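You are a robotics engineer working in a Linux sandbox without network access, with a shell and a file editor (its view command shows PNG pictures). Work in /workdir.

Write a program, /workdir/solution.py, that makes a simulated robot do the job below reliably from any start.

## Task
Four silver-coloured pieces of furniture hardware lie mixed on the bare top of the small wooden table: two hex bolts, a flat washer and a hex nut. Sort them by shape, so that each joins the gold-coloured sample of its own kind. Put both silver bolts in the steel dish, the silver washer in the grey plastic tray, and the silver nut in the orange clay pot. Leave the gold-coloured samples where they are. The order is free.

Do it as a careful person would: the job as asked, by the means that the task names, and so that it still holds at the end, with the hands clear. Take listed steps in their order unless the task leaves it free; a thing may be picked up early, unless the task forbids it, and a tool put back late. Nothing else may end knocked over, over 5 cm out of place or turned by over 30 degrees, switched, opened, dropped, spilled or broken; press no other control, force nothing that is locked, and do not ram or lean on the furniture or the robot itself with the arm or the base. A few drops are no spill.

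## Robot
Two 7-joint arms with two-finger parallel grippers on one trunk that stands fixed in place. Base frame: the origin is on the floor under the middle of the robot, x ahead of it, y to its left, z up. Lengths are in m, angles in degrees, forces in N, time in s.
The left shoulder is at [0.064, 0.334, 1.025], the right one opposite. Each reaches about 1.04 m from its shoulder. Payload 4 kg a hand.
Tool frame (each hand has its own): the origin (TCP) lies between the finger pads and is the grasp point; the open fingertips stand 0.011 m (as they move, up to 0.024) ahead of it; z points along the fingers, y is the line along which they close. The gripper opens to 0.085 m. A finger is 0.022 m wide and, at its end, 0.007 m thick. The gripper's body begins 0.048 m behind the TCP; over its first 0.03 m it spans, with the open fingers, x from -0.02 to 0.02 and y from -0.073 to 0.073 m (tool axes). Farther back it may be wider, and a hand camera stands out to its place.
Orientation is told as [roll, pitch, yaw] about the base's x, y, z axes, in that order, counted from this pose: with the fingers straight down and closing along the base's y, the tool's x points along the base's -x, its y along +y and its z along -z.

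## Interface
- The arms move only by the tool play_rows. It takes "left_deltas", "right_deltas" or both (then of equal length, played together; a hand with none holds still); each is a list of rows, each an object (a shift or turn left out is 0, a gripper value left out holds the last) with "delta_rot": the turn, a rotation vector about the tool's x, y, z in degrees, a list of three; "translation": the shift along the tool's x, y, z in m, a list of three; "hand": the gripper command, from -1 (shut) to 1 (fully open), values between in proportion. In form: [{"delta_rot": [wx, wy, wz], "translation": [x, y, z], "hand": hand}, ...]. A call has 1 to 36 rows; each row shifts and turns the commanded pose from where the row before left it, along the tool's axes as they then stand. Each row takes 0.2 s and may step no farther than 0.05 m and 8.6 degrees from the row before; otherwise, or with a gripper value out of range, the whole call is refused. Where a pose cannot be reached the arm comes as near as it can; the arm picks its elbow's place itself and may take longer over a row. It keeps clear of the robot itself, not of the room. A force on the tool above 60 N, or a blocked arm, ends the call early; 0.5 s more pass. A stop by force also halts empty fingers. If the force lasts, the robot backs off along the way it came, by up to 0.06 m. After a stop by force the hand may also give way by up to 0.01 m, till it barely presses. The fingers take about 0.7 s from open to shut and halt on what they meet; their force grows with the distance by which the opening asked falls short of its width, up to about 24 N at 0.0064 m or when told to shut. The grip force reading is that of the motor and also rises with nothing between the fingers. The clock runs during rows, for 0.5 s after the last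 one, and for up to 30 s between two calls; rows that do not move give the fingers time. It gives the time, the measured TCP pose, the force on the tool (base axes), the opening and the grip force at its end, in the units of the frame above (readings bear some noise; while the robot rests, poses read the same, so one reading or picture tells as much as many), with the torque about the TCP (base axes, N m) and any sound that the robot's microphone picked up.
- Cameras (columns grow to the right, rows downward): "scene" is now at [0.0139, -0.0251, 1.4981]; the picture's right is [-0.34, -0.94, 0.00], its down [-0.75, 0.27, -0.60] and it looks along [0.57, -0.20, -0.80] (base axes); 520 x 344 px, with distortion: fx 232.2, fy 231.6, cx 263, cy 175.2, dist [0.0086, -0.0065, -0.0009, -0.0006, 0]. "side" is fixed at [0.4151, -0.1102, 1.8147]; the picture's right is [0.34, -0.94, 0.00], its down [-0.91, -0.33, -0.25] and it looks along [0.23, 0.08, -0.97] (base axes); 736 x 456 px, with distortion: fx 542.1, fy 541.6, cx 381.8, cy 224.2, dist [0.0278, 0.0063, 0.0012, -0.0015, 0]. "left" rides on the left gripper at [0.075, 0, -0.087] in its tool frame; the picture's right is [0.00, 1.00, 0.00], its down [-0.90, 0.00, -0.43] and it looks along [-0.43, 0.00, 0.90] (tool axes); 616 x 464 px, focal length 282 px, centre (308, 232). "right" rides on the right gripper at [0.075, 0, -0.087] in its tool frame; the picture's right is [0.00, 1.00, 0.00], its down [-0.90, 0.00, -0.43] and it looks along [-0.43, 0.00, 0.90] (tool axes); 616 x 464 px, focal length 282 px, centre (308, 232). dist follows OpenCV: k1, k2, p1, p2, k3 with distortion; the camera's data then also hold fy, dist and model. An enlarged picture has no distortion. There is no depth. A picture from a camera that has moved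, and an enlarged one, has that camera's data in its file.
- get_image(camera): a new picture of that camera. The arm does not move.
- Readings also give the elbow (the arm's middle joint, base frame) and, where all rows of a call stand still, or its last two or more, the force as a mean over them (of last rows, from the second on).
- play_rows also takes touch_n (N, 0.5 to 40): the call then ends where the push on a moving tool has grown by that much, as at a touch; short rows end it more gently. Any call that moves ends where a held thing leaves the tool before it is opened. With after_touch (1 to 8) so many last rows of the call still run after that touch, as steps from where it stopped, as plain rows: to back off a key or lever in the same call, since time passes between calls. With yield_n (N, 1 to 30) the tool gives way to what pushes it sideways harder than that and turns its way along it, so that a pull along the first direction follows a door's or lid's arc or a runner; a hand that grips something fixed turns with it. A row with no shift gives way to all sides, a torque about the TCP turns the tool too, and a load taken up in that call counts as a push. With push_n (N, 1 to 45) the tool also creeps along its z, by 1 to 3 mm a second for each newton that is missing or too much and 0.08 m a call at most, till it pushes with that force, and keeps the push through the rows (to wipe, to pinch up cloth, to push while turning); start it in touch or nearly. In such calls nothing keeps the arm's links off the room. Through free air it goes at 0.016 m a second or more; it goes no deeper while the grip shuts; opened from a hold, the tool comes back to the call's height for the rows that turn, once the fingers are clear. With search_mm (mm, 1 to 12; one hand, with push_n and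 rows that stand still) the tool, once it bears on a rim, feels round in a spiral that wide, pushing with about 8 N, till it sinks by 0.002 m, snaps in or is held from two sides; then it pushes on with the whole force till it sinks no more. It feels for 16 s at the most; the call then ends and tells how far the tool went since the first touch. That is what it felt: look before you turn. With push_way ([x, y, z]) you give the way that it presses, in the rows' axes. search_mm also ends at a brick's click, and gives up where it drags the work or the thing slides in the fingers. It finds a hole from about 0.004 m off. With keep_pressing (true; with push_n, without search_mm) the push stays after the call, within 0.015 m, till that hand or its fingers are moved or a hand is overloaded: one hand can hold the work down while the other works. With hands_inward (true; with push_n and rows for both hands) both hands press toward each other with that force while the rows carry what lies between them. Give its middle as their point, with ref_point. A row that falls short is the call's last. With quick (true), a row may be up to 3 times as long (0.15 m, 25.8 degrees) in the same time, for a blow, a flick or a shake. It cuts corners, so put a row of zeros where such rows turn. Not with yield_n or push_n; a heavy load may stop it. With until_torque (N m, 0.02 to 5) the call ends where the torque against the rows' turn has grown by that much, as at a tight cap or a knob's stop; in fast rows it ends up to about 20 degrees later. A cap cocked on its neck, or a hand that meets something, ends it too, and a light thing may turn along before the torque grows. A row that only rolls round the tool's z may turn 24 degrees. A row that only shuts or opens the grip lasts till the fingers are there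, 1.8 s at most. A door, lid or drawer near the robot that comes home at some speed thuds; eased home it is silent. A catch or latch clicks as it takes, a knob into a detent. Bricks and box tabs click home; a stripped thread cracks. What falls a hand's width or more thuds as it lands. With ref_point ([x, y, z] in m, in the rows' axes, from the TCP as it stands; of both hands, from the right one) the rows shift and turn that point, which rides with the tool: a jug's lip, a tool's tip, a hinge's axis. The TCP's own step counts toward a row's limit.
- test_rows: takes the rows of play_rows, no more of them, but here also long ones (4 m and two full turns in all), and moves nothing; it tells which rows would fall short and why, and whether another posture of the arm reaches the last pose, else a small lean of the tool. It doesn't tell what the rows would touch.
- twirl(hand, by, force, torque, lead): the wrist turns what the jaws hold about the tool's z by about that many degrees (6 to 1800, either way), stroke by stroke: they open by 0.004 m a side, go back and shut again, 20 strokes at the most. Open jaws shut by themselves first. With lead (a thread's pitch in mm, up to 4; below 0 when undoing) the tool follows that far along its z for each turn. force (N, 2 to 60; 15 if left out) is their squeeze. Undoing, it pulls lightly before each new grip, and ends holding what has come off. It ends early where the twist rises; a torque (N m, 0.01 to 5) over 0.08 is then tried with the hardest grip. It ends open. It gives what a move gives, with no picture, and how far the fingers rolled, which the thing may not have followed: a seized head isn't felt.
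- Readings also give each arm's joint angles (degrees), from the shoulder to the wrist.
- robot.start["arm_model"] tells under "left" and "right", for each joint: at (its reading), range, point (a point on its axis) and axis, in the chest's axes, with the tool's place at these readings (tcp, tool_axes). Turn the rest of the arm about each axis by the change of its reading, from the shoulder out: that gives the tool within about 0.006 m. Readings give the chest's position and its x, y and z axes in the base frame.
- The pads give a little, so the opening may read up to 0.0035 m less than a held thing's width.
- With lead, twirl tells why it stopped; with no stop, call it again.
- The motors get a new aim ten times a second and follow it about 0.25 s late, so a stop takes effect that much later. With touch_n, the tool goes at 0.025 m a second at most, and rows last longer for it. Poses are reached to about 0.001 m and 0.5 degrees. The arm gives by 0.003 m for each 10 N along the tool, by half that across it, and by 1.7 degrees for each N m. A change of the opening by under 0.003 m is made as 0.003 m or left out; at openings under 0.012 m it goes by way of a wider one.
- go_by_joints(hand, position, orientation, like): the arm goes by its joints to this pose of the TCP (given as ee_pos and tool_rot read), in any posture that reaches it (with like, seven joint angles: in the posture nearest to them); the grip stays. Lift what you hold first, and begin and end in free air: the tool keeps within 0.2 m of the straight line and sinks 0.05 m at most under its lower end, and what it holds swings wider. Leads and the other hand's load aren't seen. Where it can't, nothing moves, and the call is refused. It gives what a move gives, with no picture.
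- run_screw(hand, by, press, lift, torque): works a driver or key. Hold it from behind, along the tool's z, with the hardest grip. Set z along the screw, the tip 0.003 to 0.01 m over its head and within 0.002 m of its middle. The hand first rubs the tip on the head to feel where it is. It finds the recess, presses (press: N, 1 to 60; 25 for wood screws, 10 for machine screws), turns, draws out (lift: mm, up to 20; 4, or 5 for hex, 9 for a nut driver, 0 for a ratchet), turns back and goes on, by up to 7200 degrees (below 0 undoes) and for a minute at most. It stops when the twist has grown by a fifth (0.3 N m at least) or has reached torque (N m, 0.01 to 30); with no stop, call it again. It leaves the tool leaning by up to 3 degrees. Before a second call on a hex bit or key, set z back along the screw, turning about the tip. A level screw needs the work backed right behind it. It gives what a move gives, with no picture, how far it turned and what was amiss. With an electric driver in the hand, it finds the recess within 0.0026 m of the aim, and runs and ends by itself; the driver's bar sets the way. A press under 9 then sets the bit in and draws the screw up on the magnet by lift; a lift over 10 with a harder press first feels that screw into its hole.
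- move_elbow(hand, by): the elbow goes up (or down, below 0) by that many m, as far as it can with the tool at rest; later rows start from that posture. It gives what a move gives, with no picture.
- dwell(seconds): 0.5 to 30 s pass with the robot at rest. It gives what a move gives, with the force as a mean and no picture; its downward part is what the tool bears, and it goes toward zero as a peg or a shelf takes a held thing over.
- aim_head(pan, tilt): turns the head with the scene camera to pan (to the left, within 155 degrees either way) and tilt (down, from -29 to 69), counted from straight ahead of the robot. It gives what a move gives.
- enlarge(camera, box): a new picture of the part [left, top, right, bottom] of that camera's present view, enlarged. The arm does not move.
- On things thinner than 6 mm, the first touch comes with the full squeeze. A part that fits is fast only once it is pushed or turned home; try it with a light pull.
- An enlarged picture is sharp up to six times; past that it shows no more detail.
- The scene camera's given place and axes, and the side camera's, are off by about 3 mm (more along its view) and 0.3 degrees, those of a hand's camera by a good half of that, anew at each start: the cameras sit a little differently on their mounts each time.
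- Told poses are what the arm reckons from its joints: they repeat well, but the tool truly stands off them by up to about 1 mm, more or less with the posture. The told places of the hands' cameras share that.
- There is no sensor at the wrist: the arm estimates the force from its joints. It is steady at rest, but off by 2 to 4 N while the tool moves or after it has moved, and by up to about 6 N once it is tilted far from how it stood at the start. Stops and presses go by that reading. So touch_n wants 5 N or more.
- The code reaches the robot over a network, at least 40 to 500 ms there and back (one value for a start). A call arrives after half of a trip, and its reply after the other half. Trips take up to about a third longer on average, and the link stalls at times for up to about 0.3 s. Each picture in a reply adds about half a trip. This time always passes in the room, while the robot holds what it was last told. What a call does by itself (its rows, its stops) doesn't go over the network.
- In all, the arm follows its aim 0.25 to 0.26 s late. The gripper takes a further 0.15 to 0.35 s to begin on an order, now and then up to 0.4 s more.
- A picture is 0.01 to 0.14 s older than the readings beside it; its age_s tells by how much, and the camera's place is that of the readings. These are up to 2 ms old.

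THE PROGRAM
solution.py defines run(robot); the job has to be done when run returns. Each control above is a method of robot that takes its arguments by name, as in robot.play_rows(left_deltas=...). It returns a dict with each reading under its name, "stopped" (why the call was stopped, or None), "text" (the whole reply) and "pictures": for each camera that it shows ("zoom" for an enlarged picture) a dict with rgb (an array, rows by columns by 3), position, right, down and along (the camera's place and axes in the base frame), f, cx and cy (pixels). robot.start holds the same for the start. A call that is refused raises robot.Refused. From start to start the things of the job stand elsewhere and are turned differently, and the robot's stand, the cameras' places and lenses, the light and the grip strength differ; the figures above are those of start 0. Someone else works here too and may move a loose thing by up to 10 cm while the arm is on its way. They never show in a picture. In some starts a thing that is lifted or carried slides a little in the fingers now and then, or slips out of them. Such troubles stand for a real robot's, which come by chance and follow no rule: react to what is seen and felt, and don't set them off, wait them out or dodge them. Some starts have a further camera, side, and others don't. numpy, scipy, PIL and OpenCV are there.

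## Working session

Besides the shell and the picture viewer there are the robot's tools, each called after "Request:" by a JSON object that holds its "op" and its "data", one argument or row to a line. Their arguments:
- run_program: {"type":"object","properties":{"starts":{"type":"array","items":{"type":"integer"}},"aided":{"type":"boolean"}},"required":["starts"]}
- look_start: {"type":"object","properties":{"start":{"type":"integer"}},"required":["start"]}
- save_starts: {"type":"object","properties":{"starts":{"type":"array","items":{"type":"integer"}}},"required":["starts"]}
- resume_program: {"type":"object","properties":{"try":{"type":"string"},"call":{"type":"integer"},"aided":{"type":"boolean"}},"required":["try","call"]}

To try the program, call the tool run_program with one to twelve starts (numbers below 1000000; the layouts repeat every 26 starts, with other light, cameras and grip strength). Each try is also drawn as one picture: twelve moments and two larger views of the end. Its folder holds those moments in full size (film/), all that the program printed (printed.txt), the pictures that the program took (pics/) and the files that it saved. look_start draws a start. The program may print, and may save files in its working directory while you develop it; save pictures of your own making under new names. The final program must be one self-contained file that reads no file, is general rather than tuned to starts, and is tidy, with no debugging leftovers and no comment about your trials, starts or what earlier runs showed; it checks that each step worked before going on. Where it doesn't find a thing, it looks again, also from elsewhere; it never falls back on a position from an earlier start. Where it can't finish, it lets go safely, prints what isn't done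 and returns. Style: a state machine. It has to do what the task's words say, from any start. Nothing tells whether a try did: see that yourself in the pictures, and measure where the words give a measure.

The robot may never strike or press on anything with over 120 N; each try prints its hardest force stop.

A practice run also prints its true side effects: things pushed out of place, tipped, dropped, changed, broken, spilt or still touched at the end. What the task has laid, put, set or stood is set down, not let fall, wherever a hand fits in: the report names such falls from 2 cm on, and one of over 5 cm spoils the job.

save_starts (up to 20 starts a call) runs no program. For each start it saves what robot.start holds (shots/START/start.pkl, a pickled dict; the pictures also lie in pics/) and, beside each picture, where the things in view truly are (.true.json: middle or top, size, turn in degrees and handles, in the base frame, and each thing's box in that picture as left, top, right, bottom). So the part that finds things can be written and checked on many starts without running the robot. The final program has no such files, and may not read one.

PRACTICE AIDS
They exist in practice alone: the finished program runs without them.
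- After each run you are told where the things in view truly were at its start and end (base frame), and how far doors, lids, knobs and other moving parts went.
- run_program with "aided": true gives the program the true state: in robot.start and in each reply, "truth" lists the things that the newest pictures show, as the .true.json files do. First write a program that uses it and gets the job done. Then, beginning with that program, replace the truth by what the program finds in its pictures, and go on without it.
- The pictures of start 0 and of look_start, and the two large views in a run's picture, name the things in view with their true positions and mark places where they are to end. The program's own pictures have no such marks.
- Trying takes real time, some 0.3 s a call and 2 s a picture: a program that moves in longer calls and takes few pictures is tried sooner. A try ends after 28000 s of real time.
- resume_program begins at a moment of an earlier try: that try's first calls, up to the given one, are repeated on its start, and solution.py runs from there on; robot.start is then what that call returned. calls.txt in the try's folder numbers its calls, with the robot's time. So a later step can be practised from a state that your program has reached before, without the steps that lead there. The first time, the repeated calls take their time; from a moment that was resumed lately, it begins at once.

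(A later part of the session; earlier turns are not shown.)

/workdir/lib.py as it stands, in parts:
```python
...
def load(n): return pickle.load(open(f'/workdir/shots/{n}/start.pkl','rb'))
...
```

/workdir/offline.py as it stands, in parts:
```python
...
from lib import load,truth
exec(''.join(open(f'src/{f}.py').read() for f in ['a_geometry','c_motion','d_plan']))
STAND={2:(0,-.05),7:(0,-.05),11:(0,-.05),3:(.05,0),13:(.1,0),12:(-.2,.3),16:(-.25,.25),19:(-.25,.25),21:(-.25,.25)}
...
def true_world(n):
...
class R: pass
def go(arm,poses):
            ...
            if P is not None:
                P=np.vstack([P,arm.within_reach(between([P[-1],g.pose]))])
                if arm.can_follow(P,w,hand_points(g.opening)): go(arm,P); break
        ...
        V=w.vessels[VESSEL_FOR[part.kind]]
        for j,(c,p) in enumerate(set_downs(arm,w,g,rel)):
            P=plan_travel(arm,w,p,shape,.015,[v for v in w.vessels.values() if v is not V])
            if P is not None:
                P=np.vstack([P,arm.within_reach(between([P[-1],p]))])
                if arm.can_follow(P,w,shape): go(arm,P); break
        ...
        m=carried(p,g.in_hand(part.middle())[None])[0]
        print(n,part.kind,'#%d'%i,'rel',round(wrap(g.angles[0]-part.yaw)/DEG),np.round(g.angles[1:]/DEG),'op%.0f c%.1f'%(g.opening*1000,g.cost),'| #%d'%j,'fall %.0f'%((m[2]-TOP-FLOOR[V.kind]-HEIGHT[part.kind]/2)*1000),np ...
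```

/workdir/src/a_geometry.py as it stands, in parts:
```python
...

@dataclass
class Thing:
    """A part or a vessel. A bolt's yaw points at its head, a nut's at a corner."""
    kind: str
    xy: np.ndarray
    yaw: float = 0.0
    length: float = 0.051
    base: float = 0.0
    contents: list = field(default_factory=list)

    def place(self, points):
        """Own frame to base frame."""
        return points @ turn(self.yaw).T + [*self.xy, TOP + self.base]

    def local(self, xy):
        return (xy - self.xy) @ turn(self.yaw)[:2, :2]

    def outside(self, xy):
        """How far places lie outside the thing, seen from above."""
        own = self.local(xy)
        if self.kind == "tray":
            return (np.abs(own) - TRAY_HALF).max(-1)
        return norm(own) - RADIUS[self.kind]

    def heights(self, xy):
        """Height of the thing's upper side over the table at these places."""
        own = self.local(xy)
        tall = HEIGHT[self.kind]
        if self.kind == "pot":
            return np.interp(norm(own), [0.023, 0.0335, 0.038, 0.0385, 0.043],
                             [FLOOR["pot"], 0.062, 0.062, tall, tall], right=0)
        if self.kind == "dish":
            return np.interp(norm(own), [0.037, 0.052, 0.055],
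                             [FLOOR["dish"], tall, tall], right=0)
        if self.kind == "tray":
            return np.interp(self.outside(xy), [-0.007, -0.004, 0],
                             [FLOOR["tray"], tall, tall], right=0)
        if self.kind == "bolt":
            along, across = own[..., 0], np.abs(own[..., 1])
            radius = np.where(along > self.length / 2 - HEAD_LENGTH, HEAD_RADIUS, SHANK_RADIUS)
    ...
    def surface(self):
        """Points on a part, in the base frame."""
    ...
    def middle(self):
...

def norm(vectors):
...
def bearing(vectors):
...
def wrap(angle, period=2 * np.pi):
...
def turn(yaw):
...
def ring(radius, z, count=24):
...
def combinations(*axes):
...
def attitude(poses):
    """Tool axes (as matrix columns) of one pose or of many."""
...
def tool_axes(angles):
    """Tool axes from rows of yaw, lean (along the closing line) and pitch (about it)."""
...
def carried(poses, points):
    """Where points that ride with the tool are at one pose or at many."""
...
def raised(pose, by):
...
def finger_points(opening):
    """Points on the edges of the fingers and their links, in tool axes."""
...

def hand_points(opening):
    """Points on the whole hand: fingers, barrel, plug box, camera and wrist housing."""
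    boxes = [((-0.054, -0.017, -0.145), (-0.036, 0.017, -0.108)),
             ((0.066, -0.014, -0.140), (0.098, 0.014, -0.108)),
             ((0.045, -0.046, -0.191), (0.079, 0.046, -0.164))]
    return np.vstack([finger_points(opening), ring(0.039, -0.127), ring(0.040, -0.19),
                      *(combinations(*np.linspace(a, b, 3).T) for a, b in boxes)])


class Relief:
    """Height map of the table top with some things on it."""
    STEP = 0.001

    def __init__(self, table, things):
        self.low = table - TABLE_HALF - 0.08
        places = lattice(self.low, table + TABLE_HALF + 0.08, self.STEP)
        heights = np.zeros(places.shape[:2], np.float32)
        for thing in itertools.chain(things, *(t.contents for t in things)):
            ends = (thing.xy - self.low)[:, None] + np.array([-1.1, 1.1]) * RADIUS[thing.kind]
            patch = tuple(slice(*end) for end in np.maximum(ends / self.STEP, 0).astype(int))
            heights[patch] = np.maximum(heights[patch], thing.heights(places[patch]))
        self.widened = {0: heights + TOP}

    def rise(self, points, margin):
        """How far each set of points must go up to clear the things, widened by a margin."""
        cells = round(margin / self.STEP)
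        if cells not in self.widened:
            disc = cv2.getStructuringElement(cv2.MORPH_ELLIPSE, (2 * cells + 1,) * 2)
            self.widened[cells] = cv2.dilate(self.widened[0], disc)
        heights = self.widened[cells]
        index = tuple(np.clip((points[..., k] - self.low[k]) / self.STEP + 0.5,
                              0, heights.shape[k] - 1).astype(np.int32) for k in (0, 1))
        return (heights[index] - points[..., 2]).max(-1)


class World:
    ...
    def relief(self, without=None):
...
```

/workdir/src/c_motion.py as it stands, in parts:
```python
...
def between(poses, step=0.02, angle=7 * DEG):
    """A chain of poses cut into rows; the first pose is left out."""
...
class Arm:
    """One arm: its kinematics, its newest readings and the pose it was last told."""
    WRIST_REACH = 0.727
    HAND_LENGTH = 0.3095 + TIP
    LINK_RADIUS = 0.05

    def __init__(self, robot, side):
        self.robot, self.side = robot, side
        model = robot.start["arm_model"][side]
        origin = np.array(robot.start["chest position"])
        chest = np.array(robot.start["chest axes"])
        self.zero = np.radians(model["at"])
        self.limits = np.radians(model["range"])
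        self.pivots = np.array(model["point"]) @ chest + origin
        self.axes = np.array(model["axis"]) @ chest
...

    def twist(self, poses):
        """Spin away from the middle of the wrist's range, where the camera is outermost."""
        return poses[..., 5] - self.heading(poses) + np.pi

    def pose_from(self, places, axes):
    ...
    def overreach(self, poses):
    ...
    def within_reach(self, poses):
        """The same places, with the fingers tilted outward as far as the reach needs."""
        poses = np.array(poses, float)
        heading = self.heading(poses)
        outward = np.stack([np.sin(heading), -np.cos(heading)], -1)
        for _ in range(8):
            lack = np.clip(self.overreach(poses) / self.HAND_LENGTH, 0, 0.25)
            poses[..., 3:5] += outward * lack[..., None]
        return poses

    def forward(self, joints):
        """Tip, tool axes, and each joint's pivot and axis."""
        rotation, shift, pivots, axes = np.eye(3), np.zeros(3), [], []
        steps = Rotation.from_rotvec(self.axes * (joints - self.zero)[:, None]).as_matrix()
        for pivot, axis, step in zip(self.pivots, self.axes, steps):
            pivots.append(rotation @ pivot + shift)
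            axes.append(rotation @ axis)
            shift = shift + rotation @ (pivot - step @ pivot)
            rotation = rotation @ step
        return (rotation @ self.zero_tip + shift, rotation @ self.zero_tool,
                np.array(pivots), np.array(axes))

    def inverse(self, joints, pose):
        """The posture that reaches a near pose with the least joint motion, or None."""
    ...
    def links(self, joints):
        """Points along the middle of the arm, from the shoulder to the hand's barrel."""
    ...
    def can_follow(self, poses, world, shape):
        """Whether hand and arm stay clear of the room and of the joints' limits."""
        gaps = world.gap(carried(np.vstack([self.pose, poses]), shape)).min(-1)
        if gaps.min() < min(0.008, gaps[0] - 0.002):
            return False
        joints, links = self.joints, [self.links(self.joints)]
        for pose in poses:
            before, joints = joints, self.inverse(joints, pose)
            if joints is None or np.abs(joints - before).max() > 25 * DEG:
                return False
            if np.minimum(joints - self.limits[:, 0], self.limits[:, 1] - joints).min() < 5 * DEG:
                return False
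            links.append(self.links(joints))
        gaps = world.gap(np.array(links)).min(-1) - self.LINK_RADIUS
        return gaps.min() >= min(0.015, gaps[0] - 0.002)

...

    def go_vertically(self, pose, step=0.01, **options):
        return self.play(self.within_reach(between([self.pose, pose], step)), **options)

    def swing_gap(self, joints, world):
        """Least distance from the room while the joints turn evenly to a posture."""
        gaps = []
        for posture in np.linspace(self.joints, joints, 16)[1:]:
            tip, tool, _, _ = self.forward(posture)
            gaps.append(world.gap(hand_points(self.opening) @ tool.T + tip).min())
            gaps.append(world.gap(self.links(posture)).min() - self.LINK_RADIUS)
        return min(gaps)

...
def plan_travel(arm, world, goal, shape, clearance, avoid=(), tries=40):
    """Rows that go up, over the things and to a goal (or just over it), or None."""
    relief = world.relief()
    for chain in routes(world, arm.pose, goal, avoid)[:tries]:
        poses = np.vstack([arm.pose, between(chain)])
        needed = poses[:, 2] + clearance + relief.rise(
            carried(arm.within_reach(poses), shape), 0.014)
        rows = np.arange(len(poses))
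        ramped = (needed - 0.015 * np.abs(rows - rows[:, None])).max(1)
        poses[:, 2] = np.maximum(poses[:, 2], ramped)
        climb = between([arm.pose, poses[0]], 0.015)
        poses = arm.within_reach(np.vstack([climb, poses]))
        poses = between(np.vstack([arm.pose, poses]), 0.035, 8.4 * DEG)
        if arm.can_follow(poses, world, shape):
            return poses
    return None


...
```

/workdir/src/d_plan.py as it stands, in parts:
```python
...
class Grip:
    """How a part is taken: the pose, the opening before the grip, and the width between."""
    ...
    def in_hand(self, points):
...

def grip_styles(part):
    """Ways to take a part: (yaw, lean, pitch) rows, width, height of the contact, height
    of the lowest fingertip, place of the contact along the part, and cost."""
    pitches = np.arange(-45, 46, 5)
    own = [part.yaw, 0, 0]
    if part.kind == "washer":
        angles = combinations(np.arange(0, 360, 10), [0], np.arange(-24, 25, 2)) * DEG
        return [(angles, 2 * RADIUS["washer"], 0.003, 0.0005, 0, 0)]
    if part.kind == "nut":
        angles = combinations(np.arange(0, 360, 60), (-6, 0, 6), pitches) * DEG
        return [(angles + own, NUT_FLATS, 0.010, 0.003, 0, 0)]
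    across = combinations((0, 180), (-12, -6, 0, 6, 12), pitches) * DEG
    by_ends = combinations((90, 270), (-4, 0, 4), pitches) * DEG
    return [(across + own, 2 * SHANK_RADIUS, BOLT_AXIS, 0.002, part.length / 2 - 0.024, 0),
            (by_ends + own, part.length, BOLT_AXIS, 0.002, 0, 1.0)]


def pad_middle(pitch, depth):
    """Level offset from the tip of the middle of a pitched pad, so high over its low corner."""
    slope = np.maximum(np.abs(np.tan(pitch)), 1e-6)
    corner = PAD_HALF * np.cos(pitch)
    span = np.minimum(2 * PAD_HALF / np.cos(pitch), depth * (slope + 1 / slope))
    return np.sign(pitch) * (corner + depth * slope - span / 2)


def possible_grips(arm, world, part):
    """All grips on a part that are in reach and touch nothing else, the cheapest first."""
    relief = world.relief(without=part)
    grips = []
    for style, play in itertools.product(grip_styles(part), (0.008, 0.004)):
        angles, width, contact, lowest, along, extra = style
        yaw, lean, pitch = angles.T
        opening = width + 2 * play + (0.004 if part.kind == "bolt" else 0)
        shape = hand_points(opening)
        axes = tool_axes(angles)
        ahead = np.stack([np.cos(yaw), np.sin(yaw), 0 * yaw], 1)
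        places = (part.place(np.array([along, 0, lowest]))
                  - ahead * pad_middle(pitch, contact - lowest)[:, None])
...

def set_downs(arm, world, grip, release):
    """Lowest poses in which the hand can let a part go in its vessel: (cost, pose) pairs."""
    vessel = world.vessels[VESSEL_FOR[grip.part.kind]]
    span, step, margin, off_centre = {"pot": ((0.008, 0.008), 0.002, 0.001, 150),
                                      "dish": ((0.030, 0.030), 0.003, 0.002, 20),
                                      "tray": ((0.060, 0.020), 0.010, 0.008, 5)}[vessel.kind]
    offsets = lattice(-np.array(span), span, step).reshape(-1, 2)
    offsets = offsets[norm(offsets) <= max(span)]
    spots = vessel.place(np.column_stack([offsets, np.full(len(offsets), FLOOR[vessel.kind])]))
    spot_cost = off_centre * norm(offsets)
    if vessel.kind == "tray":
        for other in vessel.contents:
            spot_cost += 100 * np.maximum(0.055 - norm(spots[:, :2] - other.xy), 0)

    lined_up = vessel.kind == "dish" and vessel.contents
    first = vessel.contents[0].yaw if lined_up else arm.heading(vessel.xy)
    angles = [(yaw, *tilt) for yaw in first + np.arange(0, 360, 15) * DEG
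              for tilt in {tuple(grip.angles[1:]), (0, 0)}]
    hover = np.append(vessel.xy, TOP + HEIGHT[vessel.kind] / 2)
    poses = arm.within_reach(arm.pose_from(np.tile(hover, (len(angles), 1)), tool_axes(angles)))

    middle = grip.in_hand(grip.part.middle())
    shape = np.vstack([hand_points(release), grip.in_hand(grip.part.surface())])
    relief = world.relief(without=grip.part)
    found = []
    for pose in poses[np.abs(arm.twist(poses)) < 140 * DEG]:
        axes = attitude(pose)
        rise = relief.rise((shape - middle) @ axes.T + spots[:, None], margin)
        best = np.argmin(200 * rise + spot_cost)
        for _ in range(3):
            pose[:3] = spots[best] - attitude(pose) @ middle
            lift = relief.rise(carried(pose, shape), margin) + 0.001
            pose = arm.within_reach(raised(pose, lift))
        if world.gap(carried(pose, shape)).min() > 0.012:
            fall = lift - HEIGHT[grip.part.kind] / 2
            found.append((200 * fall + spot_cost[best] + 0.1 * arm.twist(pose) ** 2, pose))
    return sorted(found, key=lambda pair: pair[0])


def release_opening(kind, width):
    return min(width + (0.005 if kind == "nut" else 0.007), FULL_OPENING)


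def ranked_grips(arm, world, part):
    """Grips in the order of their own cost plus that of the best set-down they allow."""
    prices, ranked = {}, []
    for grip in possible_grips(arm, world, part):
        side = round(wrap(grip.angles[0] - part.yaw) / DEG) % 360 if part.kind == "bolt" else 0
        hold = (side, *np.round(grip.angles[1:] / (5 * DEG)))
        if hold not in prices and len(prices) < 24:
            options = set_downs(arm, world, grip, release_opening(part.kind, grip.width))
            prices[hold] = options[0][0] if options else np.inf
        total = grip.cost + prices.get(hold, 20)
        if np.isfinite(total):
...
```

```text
11 bolt #0 rel -180 [  0. -15.] op32 c0.3 | #0 fall 10 [-9. -3.] tilt 0 t 2.8 0.2
11 washer #0 rel 130 [0. 0.] op56 c0.0 | #0 fall 1 [-20.   0.] tilt 0 t 0.8 0.1
11 nut #0 rel 60 [-6. 15.] op40 c0.5 | #5 fall 29 [0. 0.] tilt 6 t 1.3 1.1
12 bolt #0 rel -180 [-6. 20.] op32 c0.8 | #0 fall 6 [-18.   0.] tilt 17 t 2.8 0.2
12 bolt #0 rel 0 [  0. -10.] op32 c0.3 | #0 fall 9 [-15.  -6.] tilt 17 t 2.8 0.2
12 washer #0 rel 84 [0. 0.] op56 c0.0 | #0 fall 1 [-20.   0.] tilt 0 t 0.8 0.1
12 nut #0 rel 60 [ 0. 30.] op40 c0.8 | #7 fall 45 [0. 0.] tilt 42 t 1.3 1.2
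13 bolt #0 rel -180 [-6. 20.] op32 c0.6 | #0 fall 6 [-18.  -6.] tilt 10 t 3.2 0.2
13 bolt #0 rel 0 [ -6. -15.] op32 c0.6 | #0 fall 7 [-18.  -0.] tilt 13 t 3.1 0.2
13 washer #0 rel -7 [ 0. 12.] op56 c1.8 | #0 fall 1 [-20.   0.] tilt 12 t 0.5 0.2
13 nut #0 rel 0 [ 0. 20.] op40 c0.4 | #0 fall 32 [0. 0.] tilt 23 t 1.5 0.2
14 bolt #0 rel -180 [-6. 25.] op32 c2.1 | #0 fall 8 [15. -3.] tilt 3 t 2.5 0.2
14 bolt #0 rel 0 [ 6. -5.] op32 c0.9 | #0 fall 8 [24. -0.] tilt 8 t 3.0 0.2
14 washer #0 rel -115 [0. 0.] op56 c0.0 | #0 fall 1 [-20.   0.] tilt 0 t 0.9 0.1
14 nut #0 rel 0 [ 6. 15.] op40 c0.5 | #6 fall 35 [0. 0.] tilt 13 t 1.5 1.5
15 bolt #1 rel -180 [-6. 15.] op32 c0.8 | #0 fall 9 [12. -0.] tilt 0 t 3.1 0.7
15 bolt #0 rel 0 [ 0. 15.] op32 c0.2 | #0 fall 10 [ 9. -3.] tilt 0 t 3.5 0.2
15 washer #0 rel 108 [0. 0.] op56 c0.0 | #0 fall 1 [-20.   0.] tilt 0 t 0.9 0.1
15 nut #0 rel -60 [ 6. 15.] op40 c0.5 | #0 fall 26 [0. 0.] tilt 7 t 1.6 0.2
16 bolt #0 rel 0 [ 6. 10.] op32 c0.4 | #0 fall 8 [24. -0.] tilt 12 t 3.2 0.2
16 bolt #0 rel 0 [-6. -5.] op32 c0.3 | #0 fall 8 [-24.   0.] tilt 8 t 3.2 0.2
16 washer #0 rel -25 [0. 0.] op56 c0.0 | #0 fall 1 [-20.   0.] tilt 0 t 0.9 0.1
16 nut #0 rel 0 [-6. 10.] op40 c0.6 | #0 fall 27 [0. 0.] tilt 8 t 1.5 0.2
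17 bolt #0 rel 0 [-6.  5.] op32 c0.9 | #0 fall 8 [-18.  -3.] tilt 19 t 3.1 0.2
17 bolt #0 rel -180 [  0. -10.] op32 c0.1 | #0 fall 7 [-18.  -3.] tilt 22 t 3.2 0.2
17 washer #0 rel -16 [0. 4.] op56 c0.2 | #0 fall 5 [-20.   0.] tilt 16 t 1.0 0.2
17 nut #0 rel -120 [ 0. 25.] op40 c0.6 | #3 fall 50 [2. 2.] tilt 32 t 1.5 0.8
18 bolt #0 rel 0 [  0. -15.] op32 c0.5 | #0 fall 7 [-18.  -3.] tilt 20 t 3.1 0.2
18 bolt #0 rel -180 [  0. -15.] op32 c0.4 | #0 fall 8 [-15.  -3.] tilt 16 t 3.1 0.3
18 washer #0 rel 75 [0. 4.] op56 c0.2 | #0 fall 4 [-20.   0.] tilt 12 t 0.9 0.2
18 nut #0 rel -60 [ 0. 25.] op40 c0.6 | #4 fall 48 [4. 2.] tilt 28 t 1.5 1.3
19 bolt NO GRIP 0
19 bolt #0 rel -180 [  6. -10.] op32 c0.5 | #0 fall 7 [24. -3.] tilt 11 t 2.9 0.2
19 washer #0 rel 142 [0. 0.] op56 c0.0 | #0 fall 1 [-20.   0.] tilt 0 t 0.9 0.1
19 nut #0 rel 0 [-6. 15.] op40 c1.1 | #6 fall 36 [0. 0.] tilt 16 t 1.5 2.1
20 bolt NO GRIP 0
20 bolt #0 rel -180 [  0. -15.] op32 c0.3 | #0 fall 10 [-9. -3.] tilt 0 t 3.2 0.2
20 washer #0 rel -113 [0. 0.] op56 c0.0 | #0 fall 1 [-20.   0.] tilt 0 t 0.9 0.1
20 nut #0 rel 120 [ 6. 15.] op40 c0.5 | #5 fall 29 [0. 0.] tilt 19 t 1.5 1.1
21 bolt #0 rel 0 [  0. -15.] op32 c0.5 | #0 fall 8 [24. -3.] tilt 10 t 3.3 0.3
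21 bolt #0 rel -180 [  6. -10.] op32 c0.6 | #0 fall 8 [24. -3.] tilt 11 t 3.4 0.2
21 washer #0 rel 37 [0. 0.] op56 c0.0 | #0 fall 1 [-20.   0.] tilt 0 t 0.9 0.1
21 nut #0 rel -180 [  6. -10.] op40 c0.4 | #5 fall 35 [2. 0.] tilt 21 t 1.5 1.5
22 bolt #0 rel -180 [ 0. 20.] op32 c0.4 | #0 fall 7 [24. -0.] tilt 11 t 3.1 0.2
22 bolt #0 rel 0 [  0. -15.] op32 c0.2 | #0 fall 10 [-12.   0.] tilt 10 t 3.1 0.2
22 washer #0 rel -120 [0. 4.] op56 c0.2 | #0 fall 2 [-20.   0.] tilt 6 t 0.9 0.2
22 nut #0 rel 60 [ 6. 15.] op40 c0.5 | #0 fall 29 [0. 0.] tilt 17 t 1.4 0.2
23 bolt #0 rel -180 [  0. -15.] op32 c0.4 | #0 fall 8 [-18.  -3.] tilt 14 t 2.8 0.2
23 bolt #0 rel -180 [ -6. -20.] op32 c0.7 | #0 fall 5 [-18.  -3.] tilt 21 t 2.8 0.2
23 washer #0 rel -14 [0. 4.] op56 c0.2 | #0 fall 2 [-20.   0.] tilt 8 t 0.9 0.1
23 nut #0 rel -120 [-6. 25.] op40 c0.9 | #11 fall 50 [2. 6.] tilt 30 t 1.4 3.8
24 bolt #0 rel 0 [  0. -10.] op32 c0.5 | #0 fall 7 [-18.  -3.] tilt 20 t 2.8 0.2
24 bolt #0 rel 0 [  0. -10.] op32 c0.2 | #0 fall 8 [-15.  -6.] tilt 20 t 2.8 0.2
24 washer #0 rel -152 [0. 8.] op56 c0.8 | #0 fall 4 [-20.   0.] tilt 16 t 0.6 0.1
24 nut #0 rel 0 [ 0. 25.] op40 c0.6 | #3 fall 51 [2. 2.] tilt 33 t 1.3 0.8
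25 bolt #0 rel 0 [ 6. 10.] op32 c0.4 | #0 fall 8 [24. -0.] tilt 12 t 2.9 0.2
25 bolt #0 rel -180 [-6.  5.] op32 c0.3 | #0 fall 8 [-24.  -0.] tilt 8 t 2.9 0.2
25 washer #0 rel 138 [0. 0.] op56 c0.0 | #0 fall 1 [-20.   0.] tilt 0 t 0.9 0.1
25 nut #0 rel -60 [ 6. 15.] op40 c0.5 | #5 fall 29 [0. 0.] tilt 19 t 1.4 1.3
```

```bash
cd /workdir; cat > dbg.py <<'E'
import sys; A=sys.argv[1:]; sys.argv=sys.argv[:1]
from offline import *
for n in map(int,A):
    r=R(); r.start=load(n); arm=Arm(r,'right'); w=true_world(n)
    arm.joints=np.radians([20,5,0,90,0,80,0]); t,a,pv,_=arm.forward(arm.joints); arm.pose=arm.pose_from(t,a)
    if n==0:
        for j4 in (2,7,12,20):
            t,a,pv,_=arm.forward(np.radians([20,60,0,j4,0,60,0])); print(j4,norm(t-arm.HAND_LENGTH*a[:,2]-arm.shoulder),norm(t-pv[5]))
    part=[p for p in w.parts if p.kind=='nut'][0]
    g=ranked_grips(arm,w,part)[0]
    P=plan_travel(arm,w,g.pose,hand_points(g.opening),.02); go(arm,P); w.parts=[]
    shape=np.vstack([hand_points(.029),g.in_hand(part.surface())])
    for c,p in set_downs(arm,w,g,.029)[:4]:
        P=plan_travel(arm,w,p,shape,.015,tries=3)
        m=carried(p,g.in_hand(part.middle())[None])[0]
        print(n,round(c,1),'fall %.0f'%((m[2]-.8115)*1000),'twist %.0f tilt %.0f'%(arm.twist(p)/DEG,norm(p[3:5])/DEG),arm.overreach(p).round(4),P is not None)
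        q=arm.joints
        for pp in arm.within_reach(between([arm.pose,raised(p,.06),p])):
            q2=arm.inverse(q,pp)
            if q2 is None: print('  ik fail'); break
            q=q2
        print('  ',np.degrees(q).round(),(w.gap(arm.links(q)).min()-.05).round(3))
E
python3 dbg.py 0 5 7
```

```text
2 0.7349108403529367 0.3335004539411046
7 0.733672208752844 0.33350045394110456
12 0.7310665111369428 0.3335004539411048
20 0.7240681057362578 0.33350045394110484
0 6.1 fall 31 twist 15 tilt 20 -0.0069 False
   [ 28.  70. -11.  23.   5.  68.  16.] 0.036
0 6.2 fall 31 twist 0 tilt 20 -0.0111 False
   [32. 68. -4. 26.  4. 65. -1.] 0.034
0 6.3 fall 31 twist 30 tilt 21 0.0 False
   [ 26.  73. -17.  17.   6.  73.  33.] 0.039
0 7.2 fall 34 twist 45 tilt 24 0.0 False
   [ 23.  74. -23.  17.   7.  73.  50.] 0.047
5 9.0 fall 45 twist 30 tilt 39 0.0 False
   [ 20.  77. -32.  17.  16.  52.  36.] 0.058
5 10.0 fall 48 twist -30 tilt 36 0.0 False
   [ 28.  74.  -4.  17.   4.  52. -31.] 0.023
5 10.1 fall 49 twist 45 tilt 42 0.0 False
   [ 17.  79. -41.  16.  18.  52.  54.] 0.074
5 11.4 fall 54 twist -45 tilt 37 0.0 True
   [ 29.  74.   1.  17.  -1.  52. -45.] 0.022
7 6.2 fall 31 twist 45 tilt 20 0.0 False
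   [ 21.  73. -17.  17.   1.  77.  50.] 0.034
7 7.5 fall 37 twist -60 tilt 14 -0.0 False
   [ 30.  71.   7.  18.  -7.  78. -59.] 0.008
7 7.8 fall 38 twist -75 tilt 14 -0.0 False
   [ 30.  71.   9.  18.  -9.  78. -73.] 0.008
7 7.8 fall 38 twist -90 tilt 14 -0.0 False
   [ 31.  71.  12.  18. -12.  78. -88.] 0.008
```

```bash
cd /workdir; python3 - <<'E'
import re
def sub(f,a,b):
    s=open(f).read(); assert s.count(a)==1,(f,a,s.count(a)); open(f,'w').write(s.replace(a,b))
def cut(f,a,b,new):
    s=open(f).read(); i=s.index(a); j=s.index(b,i) if b else len(s); open(f,'w').write(s[:i]+new+s[j:])
open('ed.py','w').write('''
def sub(f,a,b):
    s=open(f).read(); assert s.count(a)==1,(f,a,s.count(a)); open(f,'w').write(s.replace(a,b))
def cut(f,a,b,new):
    s=open(f).read(); i=s.index(a); j=s.index(b,i) if b else len(s); open(f,'w').write(s[:i]+new+s[j:])
G,V,M,P,S=['src/%s.py'%n for n in ('a_geometry','b_vision','c_motion','d_plan','e_machine')]
''')
G,V,M,P,S=['src/%s.py'%n for n in ('a_geometry','b_vision','c_motion','d_plan','e_machine')]
cut(G,'def hand_points','class Relief','''def body_points():
    """Points on the rest of the hand: barrel, wrist, plug box, camera and sensor housing."""
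    boxes = [((-0.054, -0.017, -0.145), (-0.036, 0.017, -0.108)),
             ((0.066, -0.014, -0.140), (0.098, 0.014, -0.108)),
             ((0.045, -0.046, -0.191), (0.079, 0.046, -0.164))]
    rings = [(0.039, -0.127), (0.040, -0.19), (0.044, -0.23), (0.048, -0.27),
             (0.055, -0.31), (0.055, -0.35), (0.045, -0.38)]
    return np.vstack([*(ring(radius, z, 16) for radius, z in rings),
                      *(combinations(*np.linspace(a, b, 3).T) for a, b in boxes)])


def hand_points(opening):
    return np.vstack([finger_points(opening), body_points()])


def thinned(points, cell=0.012):
    """Fewer points that still span the same shape."""
    points = points[np.argsort(-norm(points[:, :2]))]
    return points[np.unique(np.round(points / cell), axis=0, return_index=True)[1]]


''')
sub(M,'''    def forward(self, joints):''','''    def leaned_clear(self, poses, world, shape):
        """The same places, with the hand leaning toward the shoulder as far as it must to
        reach them and to keep off the fixtures."""
        poses = self.within_reach(poses)
        shape = thinned(shape)
        tight = np.arange(len(poses))
        for _ in range(20):
            tight = tight[world.gap(carried(poses[tight], shape)).min(-1) < self.ROOM_GAP]
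            if not len(tight):
                break
            poses[tight, 3:5] += 1.5 * DEG * self.outward(poses[tight])
        return poses

    def forward(self, joints):''')
sub(M,'''        heading = self.heading(poses)
        outward = np.stack([np.sin(heading), -np.cos(heading)], -1)
''','')
sub(M,"+= outward * lack","+= self.outward(poses) * lack")
sub(M,'''    def twist(self''','''    def outward(self, poses):
        """The tilt that points the fingers away from the shoulder."""
        heading = self.heading(poses)
        return np.stack([np.sin(heading), -np.cos(heading)], -1)

    def twist(self''')
sub(M,"    LINK_RADIUS = 0.05\n","    LINK_RADIUS = 0.05\n    ROOM_GAP = 0.010\n")
sub(M,"WRIST_REACH = 0.727","WRIST_REACH = 0.729")
sub(M,"poses]), shape)).min(-1)\n        if gaps.min() < min(0.008,","poses]), thinned(shape))).min(-1)\n        if gaps.min() < min(self.ROOM_GAP - 0.003,")
sub(M,"min(0.015, gaps[0]","min(self.ROOM_GAP, gaps[0]")
sub(M,"poses = arm.within_reach(np.vstack([climb, poses]))","poses = arm.leaned_clear(np.vstack([climb, poses]), world, shape)")
sub(M,"carried(arm.within_reach(poses), shape), 0.014)","carried(arm.leaned_clear(poses, world, shape), shape), 0.014)")
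cut(M,'    def go_vertically','    def swing_gap','')
cut(P,'def grip_styles','def pad_middle','''@dataclass
class Style:
    """A family of grips. The part turns by `skew` as the fingers shut on it."""
    yaws: tuple
    leans: tuple
    pitches: np.ndarray
    width: float
    opening: float
    contact_height: float
    fingertip_height: float
    along: float = 0.0
    skew: float = 0.0
    cost: float = 0.0


def grip_styles(part):
    """The ways to take a part, the plainest first."""
    pitches = np.arange(-55, 56, 5)
    styles = []
    for play, cost in ((0.016, 0.0), (0.009, 0.7)):
        if part.kind == "washer":
            width = 2 * RADIUS["washer"]
            styles.append(Style(range(0, 360, 10), (0,), np.arange(-30, 31, 2), width,
                                width + play, 0.003, 0.0005, cost=cost))
        elif part.kind == "nut":
            styles += [Style(range(0, 360, 60), (-6, 0, 6), pitches, NUT_FLATS,
                             NUT_FLATS + play + abs(skew) / 5000, 0.010, 0.003,
                             skew=skew * DEG, cost=cost + abs(skew) / 6) for skew in (0, -15, 15)]
        else:
            styles.append(Style((90, 270), (-5, 0, 5), pitches, part.length,
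                                part.length + play + 0.004, BOLT_AXIS, 0.002, cost=cost + 1.5))
            styles += [Style((0, 180), (-12, -6, 0, 6, 12), pitches, 2 * SHANK_RADIUS,
                             0.016 + play + abs(skew) / 2500, BOLT_AXIS, 0.002,
                             part.length / 2 - 0.024, skew * DEG, cost + abs(skew) / 7)
                       for skew in (0, -15, 15, -30, 30, -45, 45)]
    return sorted(styles, key=lambda style: style.cost)


''')
cut(P,'def possible_grips','def set_downs','''def grips_in_style(arm, world, relief, part, style):
    """The grips of one style that are in reach and touch nothing else."""
    held = replace(part, yaw=part.yaw + style.skew)
    angles = combinations(style.yaws, style.leans, style.pitches) * DEG + [held.yaw, 0, 0]
    yaw, lean, pitch = angles.T
    axes = tool_axes(angles)
    ahead = np.stack([np.cos(yaw), np.sin(yaw), 0 * yaw], 1)
    places = (part.place(np.array([style.along, 0, style.fingertip_height]))
              - ahead * pad_middle(pitch, style.contact_height - style.fingertip_height)[:, None])
    tips = np.vstack([finger_points(style.opening), finger_points(style.width)])
    places[:, 2] -= (axes[:, 2] @ tips.T).min(1)
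    poses = arm.pose_from(places, axes)
    cost = (style.cost + (40 if part.kind == "washer" else 4) * pitch ** 2 + 40 * lean ** 2
            + 0.15 * arm.twist(poses) ** 2)

    shape = hand_points(style.opening)
    fit = np.flatnonzero((arm.overreach(poses) < 0) & (np.abs(arm.twist(poses)) < arm.MAX_TWIST))
    if not len(fit):
        return []
    points = carried(poses[fit], shape)
    room = sum(relief.rise(points, margin) < 0 for margin in (0.002, 0.004, 0.007, 0.014))
    gap = world.gap(carried(poses[fit], thinned(shape))).min(-1)
    cost[fit] += np.array([np.inf, 3, 1.2, 0.4, 0])[room]
    cost[fit] += np.where(gap > arm.ROOM_GAP, 120 * np.maximum(0.022 - gap, 0), np.inf)
    return [Grip(held, poses[i], angles[i], style.opening, style.width, cost[i])
            for i in fit if np.isfinite(cost[i])]


def possible_grips(arm, world, relief, part):
    grips = []
    for style in grip_styles(part):
        if len(grips) > 20 and grips[20].cost < style.cost:
            break
        grips += grips_in_style(arm, world, relief, part, style)
        grips.sort(key=lambda grip: grip.cost)
    return grips


''')
sub(M,"    LINK_RADIUS = 0.05\n","    MAX_TWIST = 150 * DEG\n    LINK_RADIUS = 0.05\n")
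sub(P,"def set_downs(arm, world, grip, release):","def set_downs(arm, world, relief, grip, release):")
cut(P,"    hover = np.append(vessel.xy","def release_opening",'''    middle = grip.in_hand(grip.part.middle())
    part = grip.in_hand(grip.part.surface())
    shape = np.vstack([hand_points(release), part])
    inside = np.tile(np.append(vessel.xy, TOP + 0.55 * HEIGHT[vessel.kind]), (len(angles), 1))
    poses = arm.leaned_clear(arm.pose_from(inside, tool_axes(angles)), world, shape)
    poses = poses[np.abs(arm.twist(poses)) < arm.MAX_TWIST]

    low_parts = np.vstack([finger_points(release), part]) - middle
    choices = []
    for axes in attitude(poses):
        fall = relief.rise(low_parts @ axes.T + spots[:, None], margin) - half_height
        cost = spot_cost + fall_cost(fall)
        if vessel.kind != "pot":
            heading = bearing(axes @ attitude(grip.pose).T @ turn(grip.part.yaw)[:, 0])
            lying = replace(grip.part, yaw=heading).surface() - grip.part.place(np.zeros(3))
            cost += 300 * relief.rise(lying + spots[:, None], margin)
        choices.append((np.argmin(cost), cost.min() - fall_cost(fall[np.argmin(cost)])))
    best, cost = map(np.array, zip(*choices))
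    for _ in range(3):
        poses[:, :3] = spots[best] - attitude(poses) @ middle
        lift = relief.rise(carried(poses, shape), margin) + 0.001
        poses[:, 2] += lift
        poses = arm.leaned_clear(poses, world, shape)
    return sorted(zip(cost + fall_cost(lift - half_height), poses), key=lambda pair: pair[0])


def fall_cost(fall):
    return 0.6 * (fall / 0.01) ** 2


''')
sub(P,"    span, step, margin, off_centre =","    half_height = HEIGHT[grip.part.kind] / 2\n    span, step, margin, off_centre =")
sub(P,"0.001, 150)","0.001, 300)")
sub(P,"    prices, ranked = {}, []\n    for grip in possible_grips(arm, world, part):","    relief = world.relief(without=part)\n    prices, ranked = {}, []\n    for grip in possible_grips(arm, world, relief, part):")
sub(P,"wrap(grip.angles[0] - part.yaw) / DEG) % 360 if","(grip.angles[0] - grip.part.yaw) / DEG) if")
sub(P,"len(prices) < 24:\n            options = set_downs(arm, world, grip, release","len(prices) < (40 if part.kind == \"nut\" else 10):\n            options = set_downs(arm, world, relief, grip, release")
O='offline.py'
sub(O,"set_downs(arm,w,g,rel)","set_downs(arm,w,w.relief(),g,rel)")
sub(O,"g.in_hand(part.surface())","g.in_hand(g.part.surface())")
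sub(O,"arm.within_reach(between([P[-1],g.pose]))","arm.leaned_clear(between([P[-1],g.pose]),w,hand_points(g.opening))")
sub(O,"arm.within_reach(between([P[-1],p]))","arm.leaned_clear(between([P[-1],p]),w,shape)")
sub(O,"        print(n,part.kind,'#%d'%i","        if i or j or g.cost>1 or part.kind=='nut' or m[2]>.826: print(n,part.kind,'#%d'%i")
E
export OMP_NUM_THREADS=1; python3 offline.py 0 1 2 3 4 5 6 7 8 9 10 11 12 > v/a.txt 2>&1 & python3 offline.py 13 14 15 16 17 18 19 20 21 22 23 24 25 > v/b.txt 2>&1; wait; cat v/a.txt v/b.txt
```

```text
0 nut #0 rel -120 [ 6. 20.] op40 c0.9 | #0 fall 28 [0. 0.] tilt 19 t 1.5 0.2
1 bolt #0 rel -180 [0. 5.] op25 c1.9 | #0 fall 11 [-18.  -0.] tilt 10 t 1.0 0.2
1 nut #0 rel 0 [ 0. 20.] op40 c0.5 | #0 fall 31 [0. 0.] tilt 21 t 1.4 0.1
2 nut #0 rel 120 [ 6. 20.] op40 c1.4 | #0 fall 28 [0. 0.] tilt 19 t 1.4 0.2
3 washer #0 rel -10 [ 0. 10.] op56 c1.6 | #0 fall 3 [-20.   0.] tilt 14 t 0.5 0.1
3 nut #0 rel -120 [-6. 20.] op40 c0.9 | #0 fall 34 [0. 0.] tilt 28 t 1.3 0.1
4 nut #0 rel -60 [-6. 20.] op40 c0.9 | #0 fall 25 [0. 0.] tilt 9 t 1.4 0.2
5 nut #0 rel 0 [ 0. 35.] op40 c1.5 | #0 fall 39 [0. 0.] tilt 39 t 1.8 0.2
6 bolt #0 rel -180 [ 0. -5.] op32 c0.1 | #0 fall 13 [-18.  -6.] tilt 1 t 1.2 0.2
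6 nut #0 rel 0 [ 6. 15.] op40 c0.7 | #0 fall 27 [0. 0.] tilt 13 t 1.4 0.2
7 nut #0 rel 60 [  0. -15.] op40 c0.6 | #1 fall 30 [-0. -0.] tilt 16 t 1.7 0.3
8 nut #0 rel 120 [ 6. 15.] op40 c0.7 | #0 fall 27 [0. 0.] tilt 11 t 1.4 0.2
9 bolt #0 rel -180 [-12.  15.] op32 c2.3 | #0 fall 6 [-21.  -0.] tilt 0 t 1.3 0.2
9 nut #0 rel -180 [-6. 15.] op40 c0.8 | #0 fall 26 [0. 0.] tilt 8 t 1.4 0.2
10 nut #0 rel 60 [ 6. 25.] op40 c1.2 | #0 fall 37 [0. 0.] tilt 36 t 1.7 0.2
11 nut #0 rel 60 [-6. 15.] op40 c0.7 | #0 fall 25 [0. 0.] tilt 6 t 1.4 0.1
12 nut #0 rel 60 [-6. 30.] op40 c1.5 | #0 fall 36 [0. 0.] tilt 38 t 1.2 0.1
13 washer #0 rel -10 [ 0. 12.] op56 c1.8 | #0 fall 1 [-20.   0.] tilt 12 t 0.4 0.2
13 nut #0 rel 0 [ 0. 20.] op40 c0.5 | #0 fall 31 [0. 0.] tilt 22 t 1.2 0.2
14 bolt #0 rel -180 [-6. 30.] op32 c2.2 | #0 fall 8 [-18.  -0.] tilt 30 t 1.1 0.2
14 nut #0 rel 0 [ 6. 15.] op40 c0.7 | #0 fall 27 [0. 0.] tilt 13 t 1.3 0.1
15 nut #0 rel -60 [-6. 15.] op40 c0.7 | #0 fall 25 [0. 0.] tilt 7 t 1.3 0.1
16 nut #0 rel 0 [-6. 10.] op40 c0.8 | #0 fall 27 [0. 0.] tilt 8 t 1.4 0.2
17 nut #0 rel -120 [-6. 25.] op40 c1.2 | #0 fall 37 [0. 2.] tilt 37 t 1.8 0.2
18 nut #0 rel -60 [-6. 25.] op40 c1.2 | #0 fall 36 [0. 0.] tilt 33 t 1.7 0.2
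19 bolt NO GRIP 0
19 nut #0 rel 0 [-6. 20.] op40 c1.6 | #0 fall 27 [0. 0.] tilt 15 t 1.5 0.2
20 bolt #0 rel 30 [ -6. -15.] op37 c7.0 | #0 fall 7 [21. -0.] tilt 0 t 1.3 0.3
20 nut #0 rel 120 [ 6. 15.] op40 c0.7 | #0 fall 26 [0. 0.] tilt 9 t 1.4 0.1
21 nut #0 rel -180 [-6. 20.] op40 c0.9 | #0 fall 28 [0. 0.] tilt 16 t 1.5 0.2
22 nut #0 rel 60 [-6. 15.] op40 c0.7 | #0 fall 28 [0. 0.] tilt 17 t 1.3 0.1
23 nut #0 rel -120 [ 6. 25.] op40 c1.2 | #0 fall 36 [0. 0.] tilt 34 t 1.6 0.2
24 nut #0 rel 0 [-6. 25.] op40 c1.2 | #0 fall 37 [0. 2.] tilt 37 t 1.5 0.1
25 nut #0 rel -60 [ 6. 20.] op40 c1.0 | #0 fall 25 [0. 0.] tilt 9 t 1.3 0.1
```

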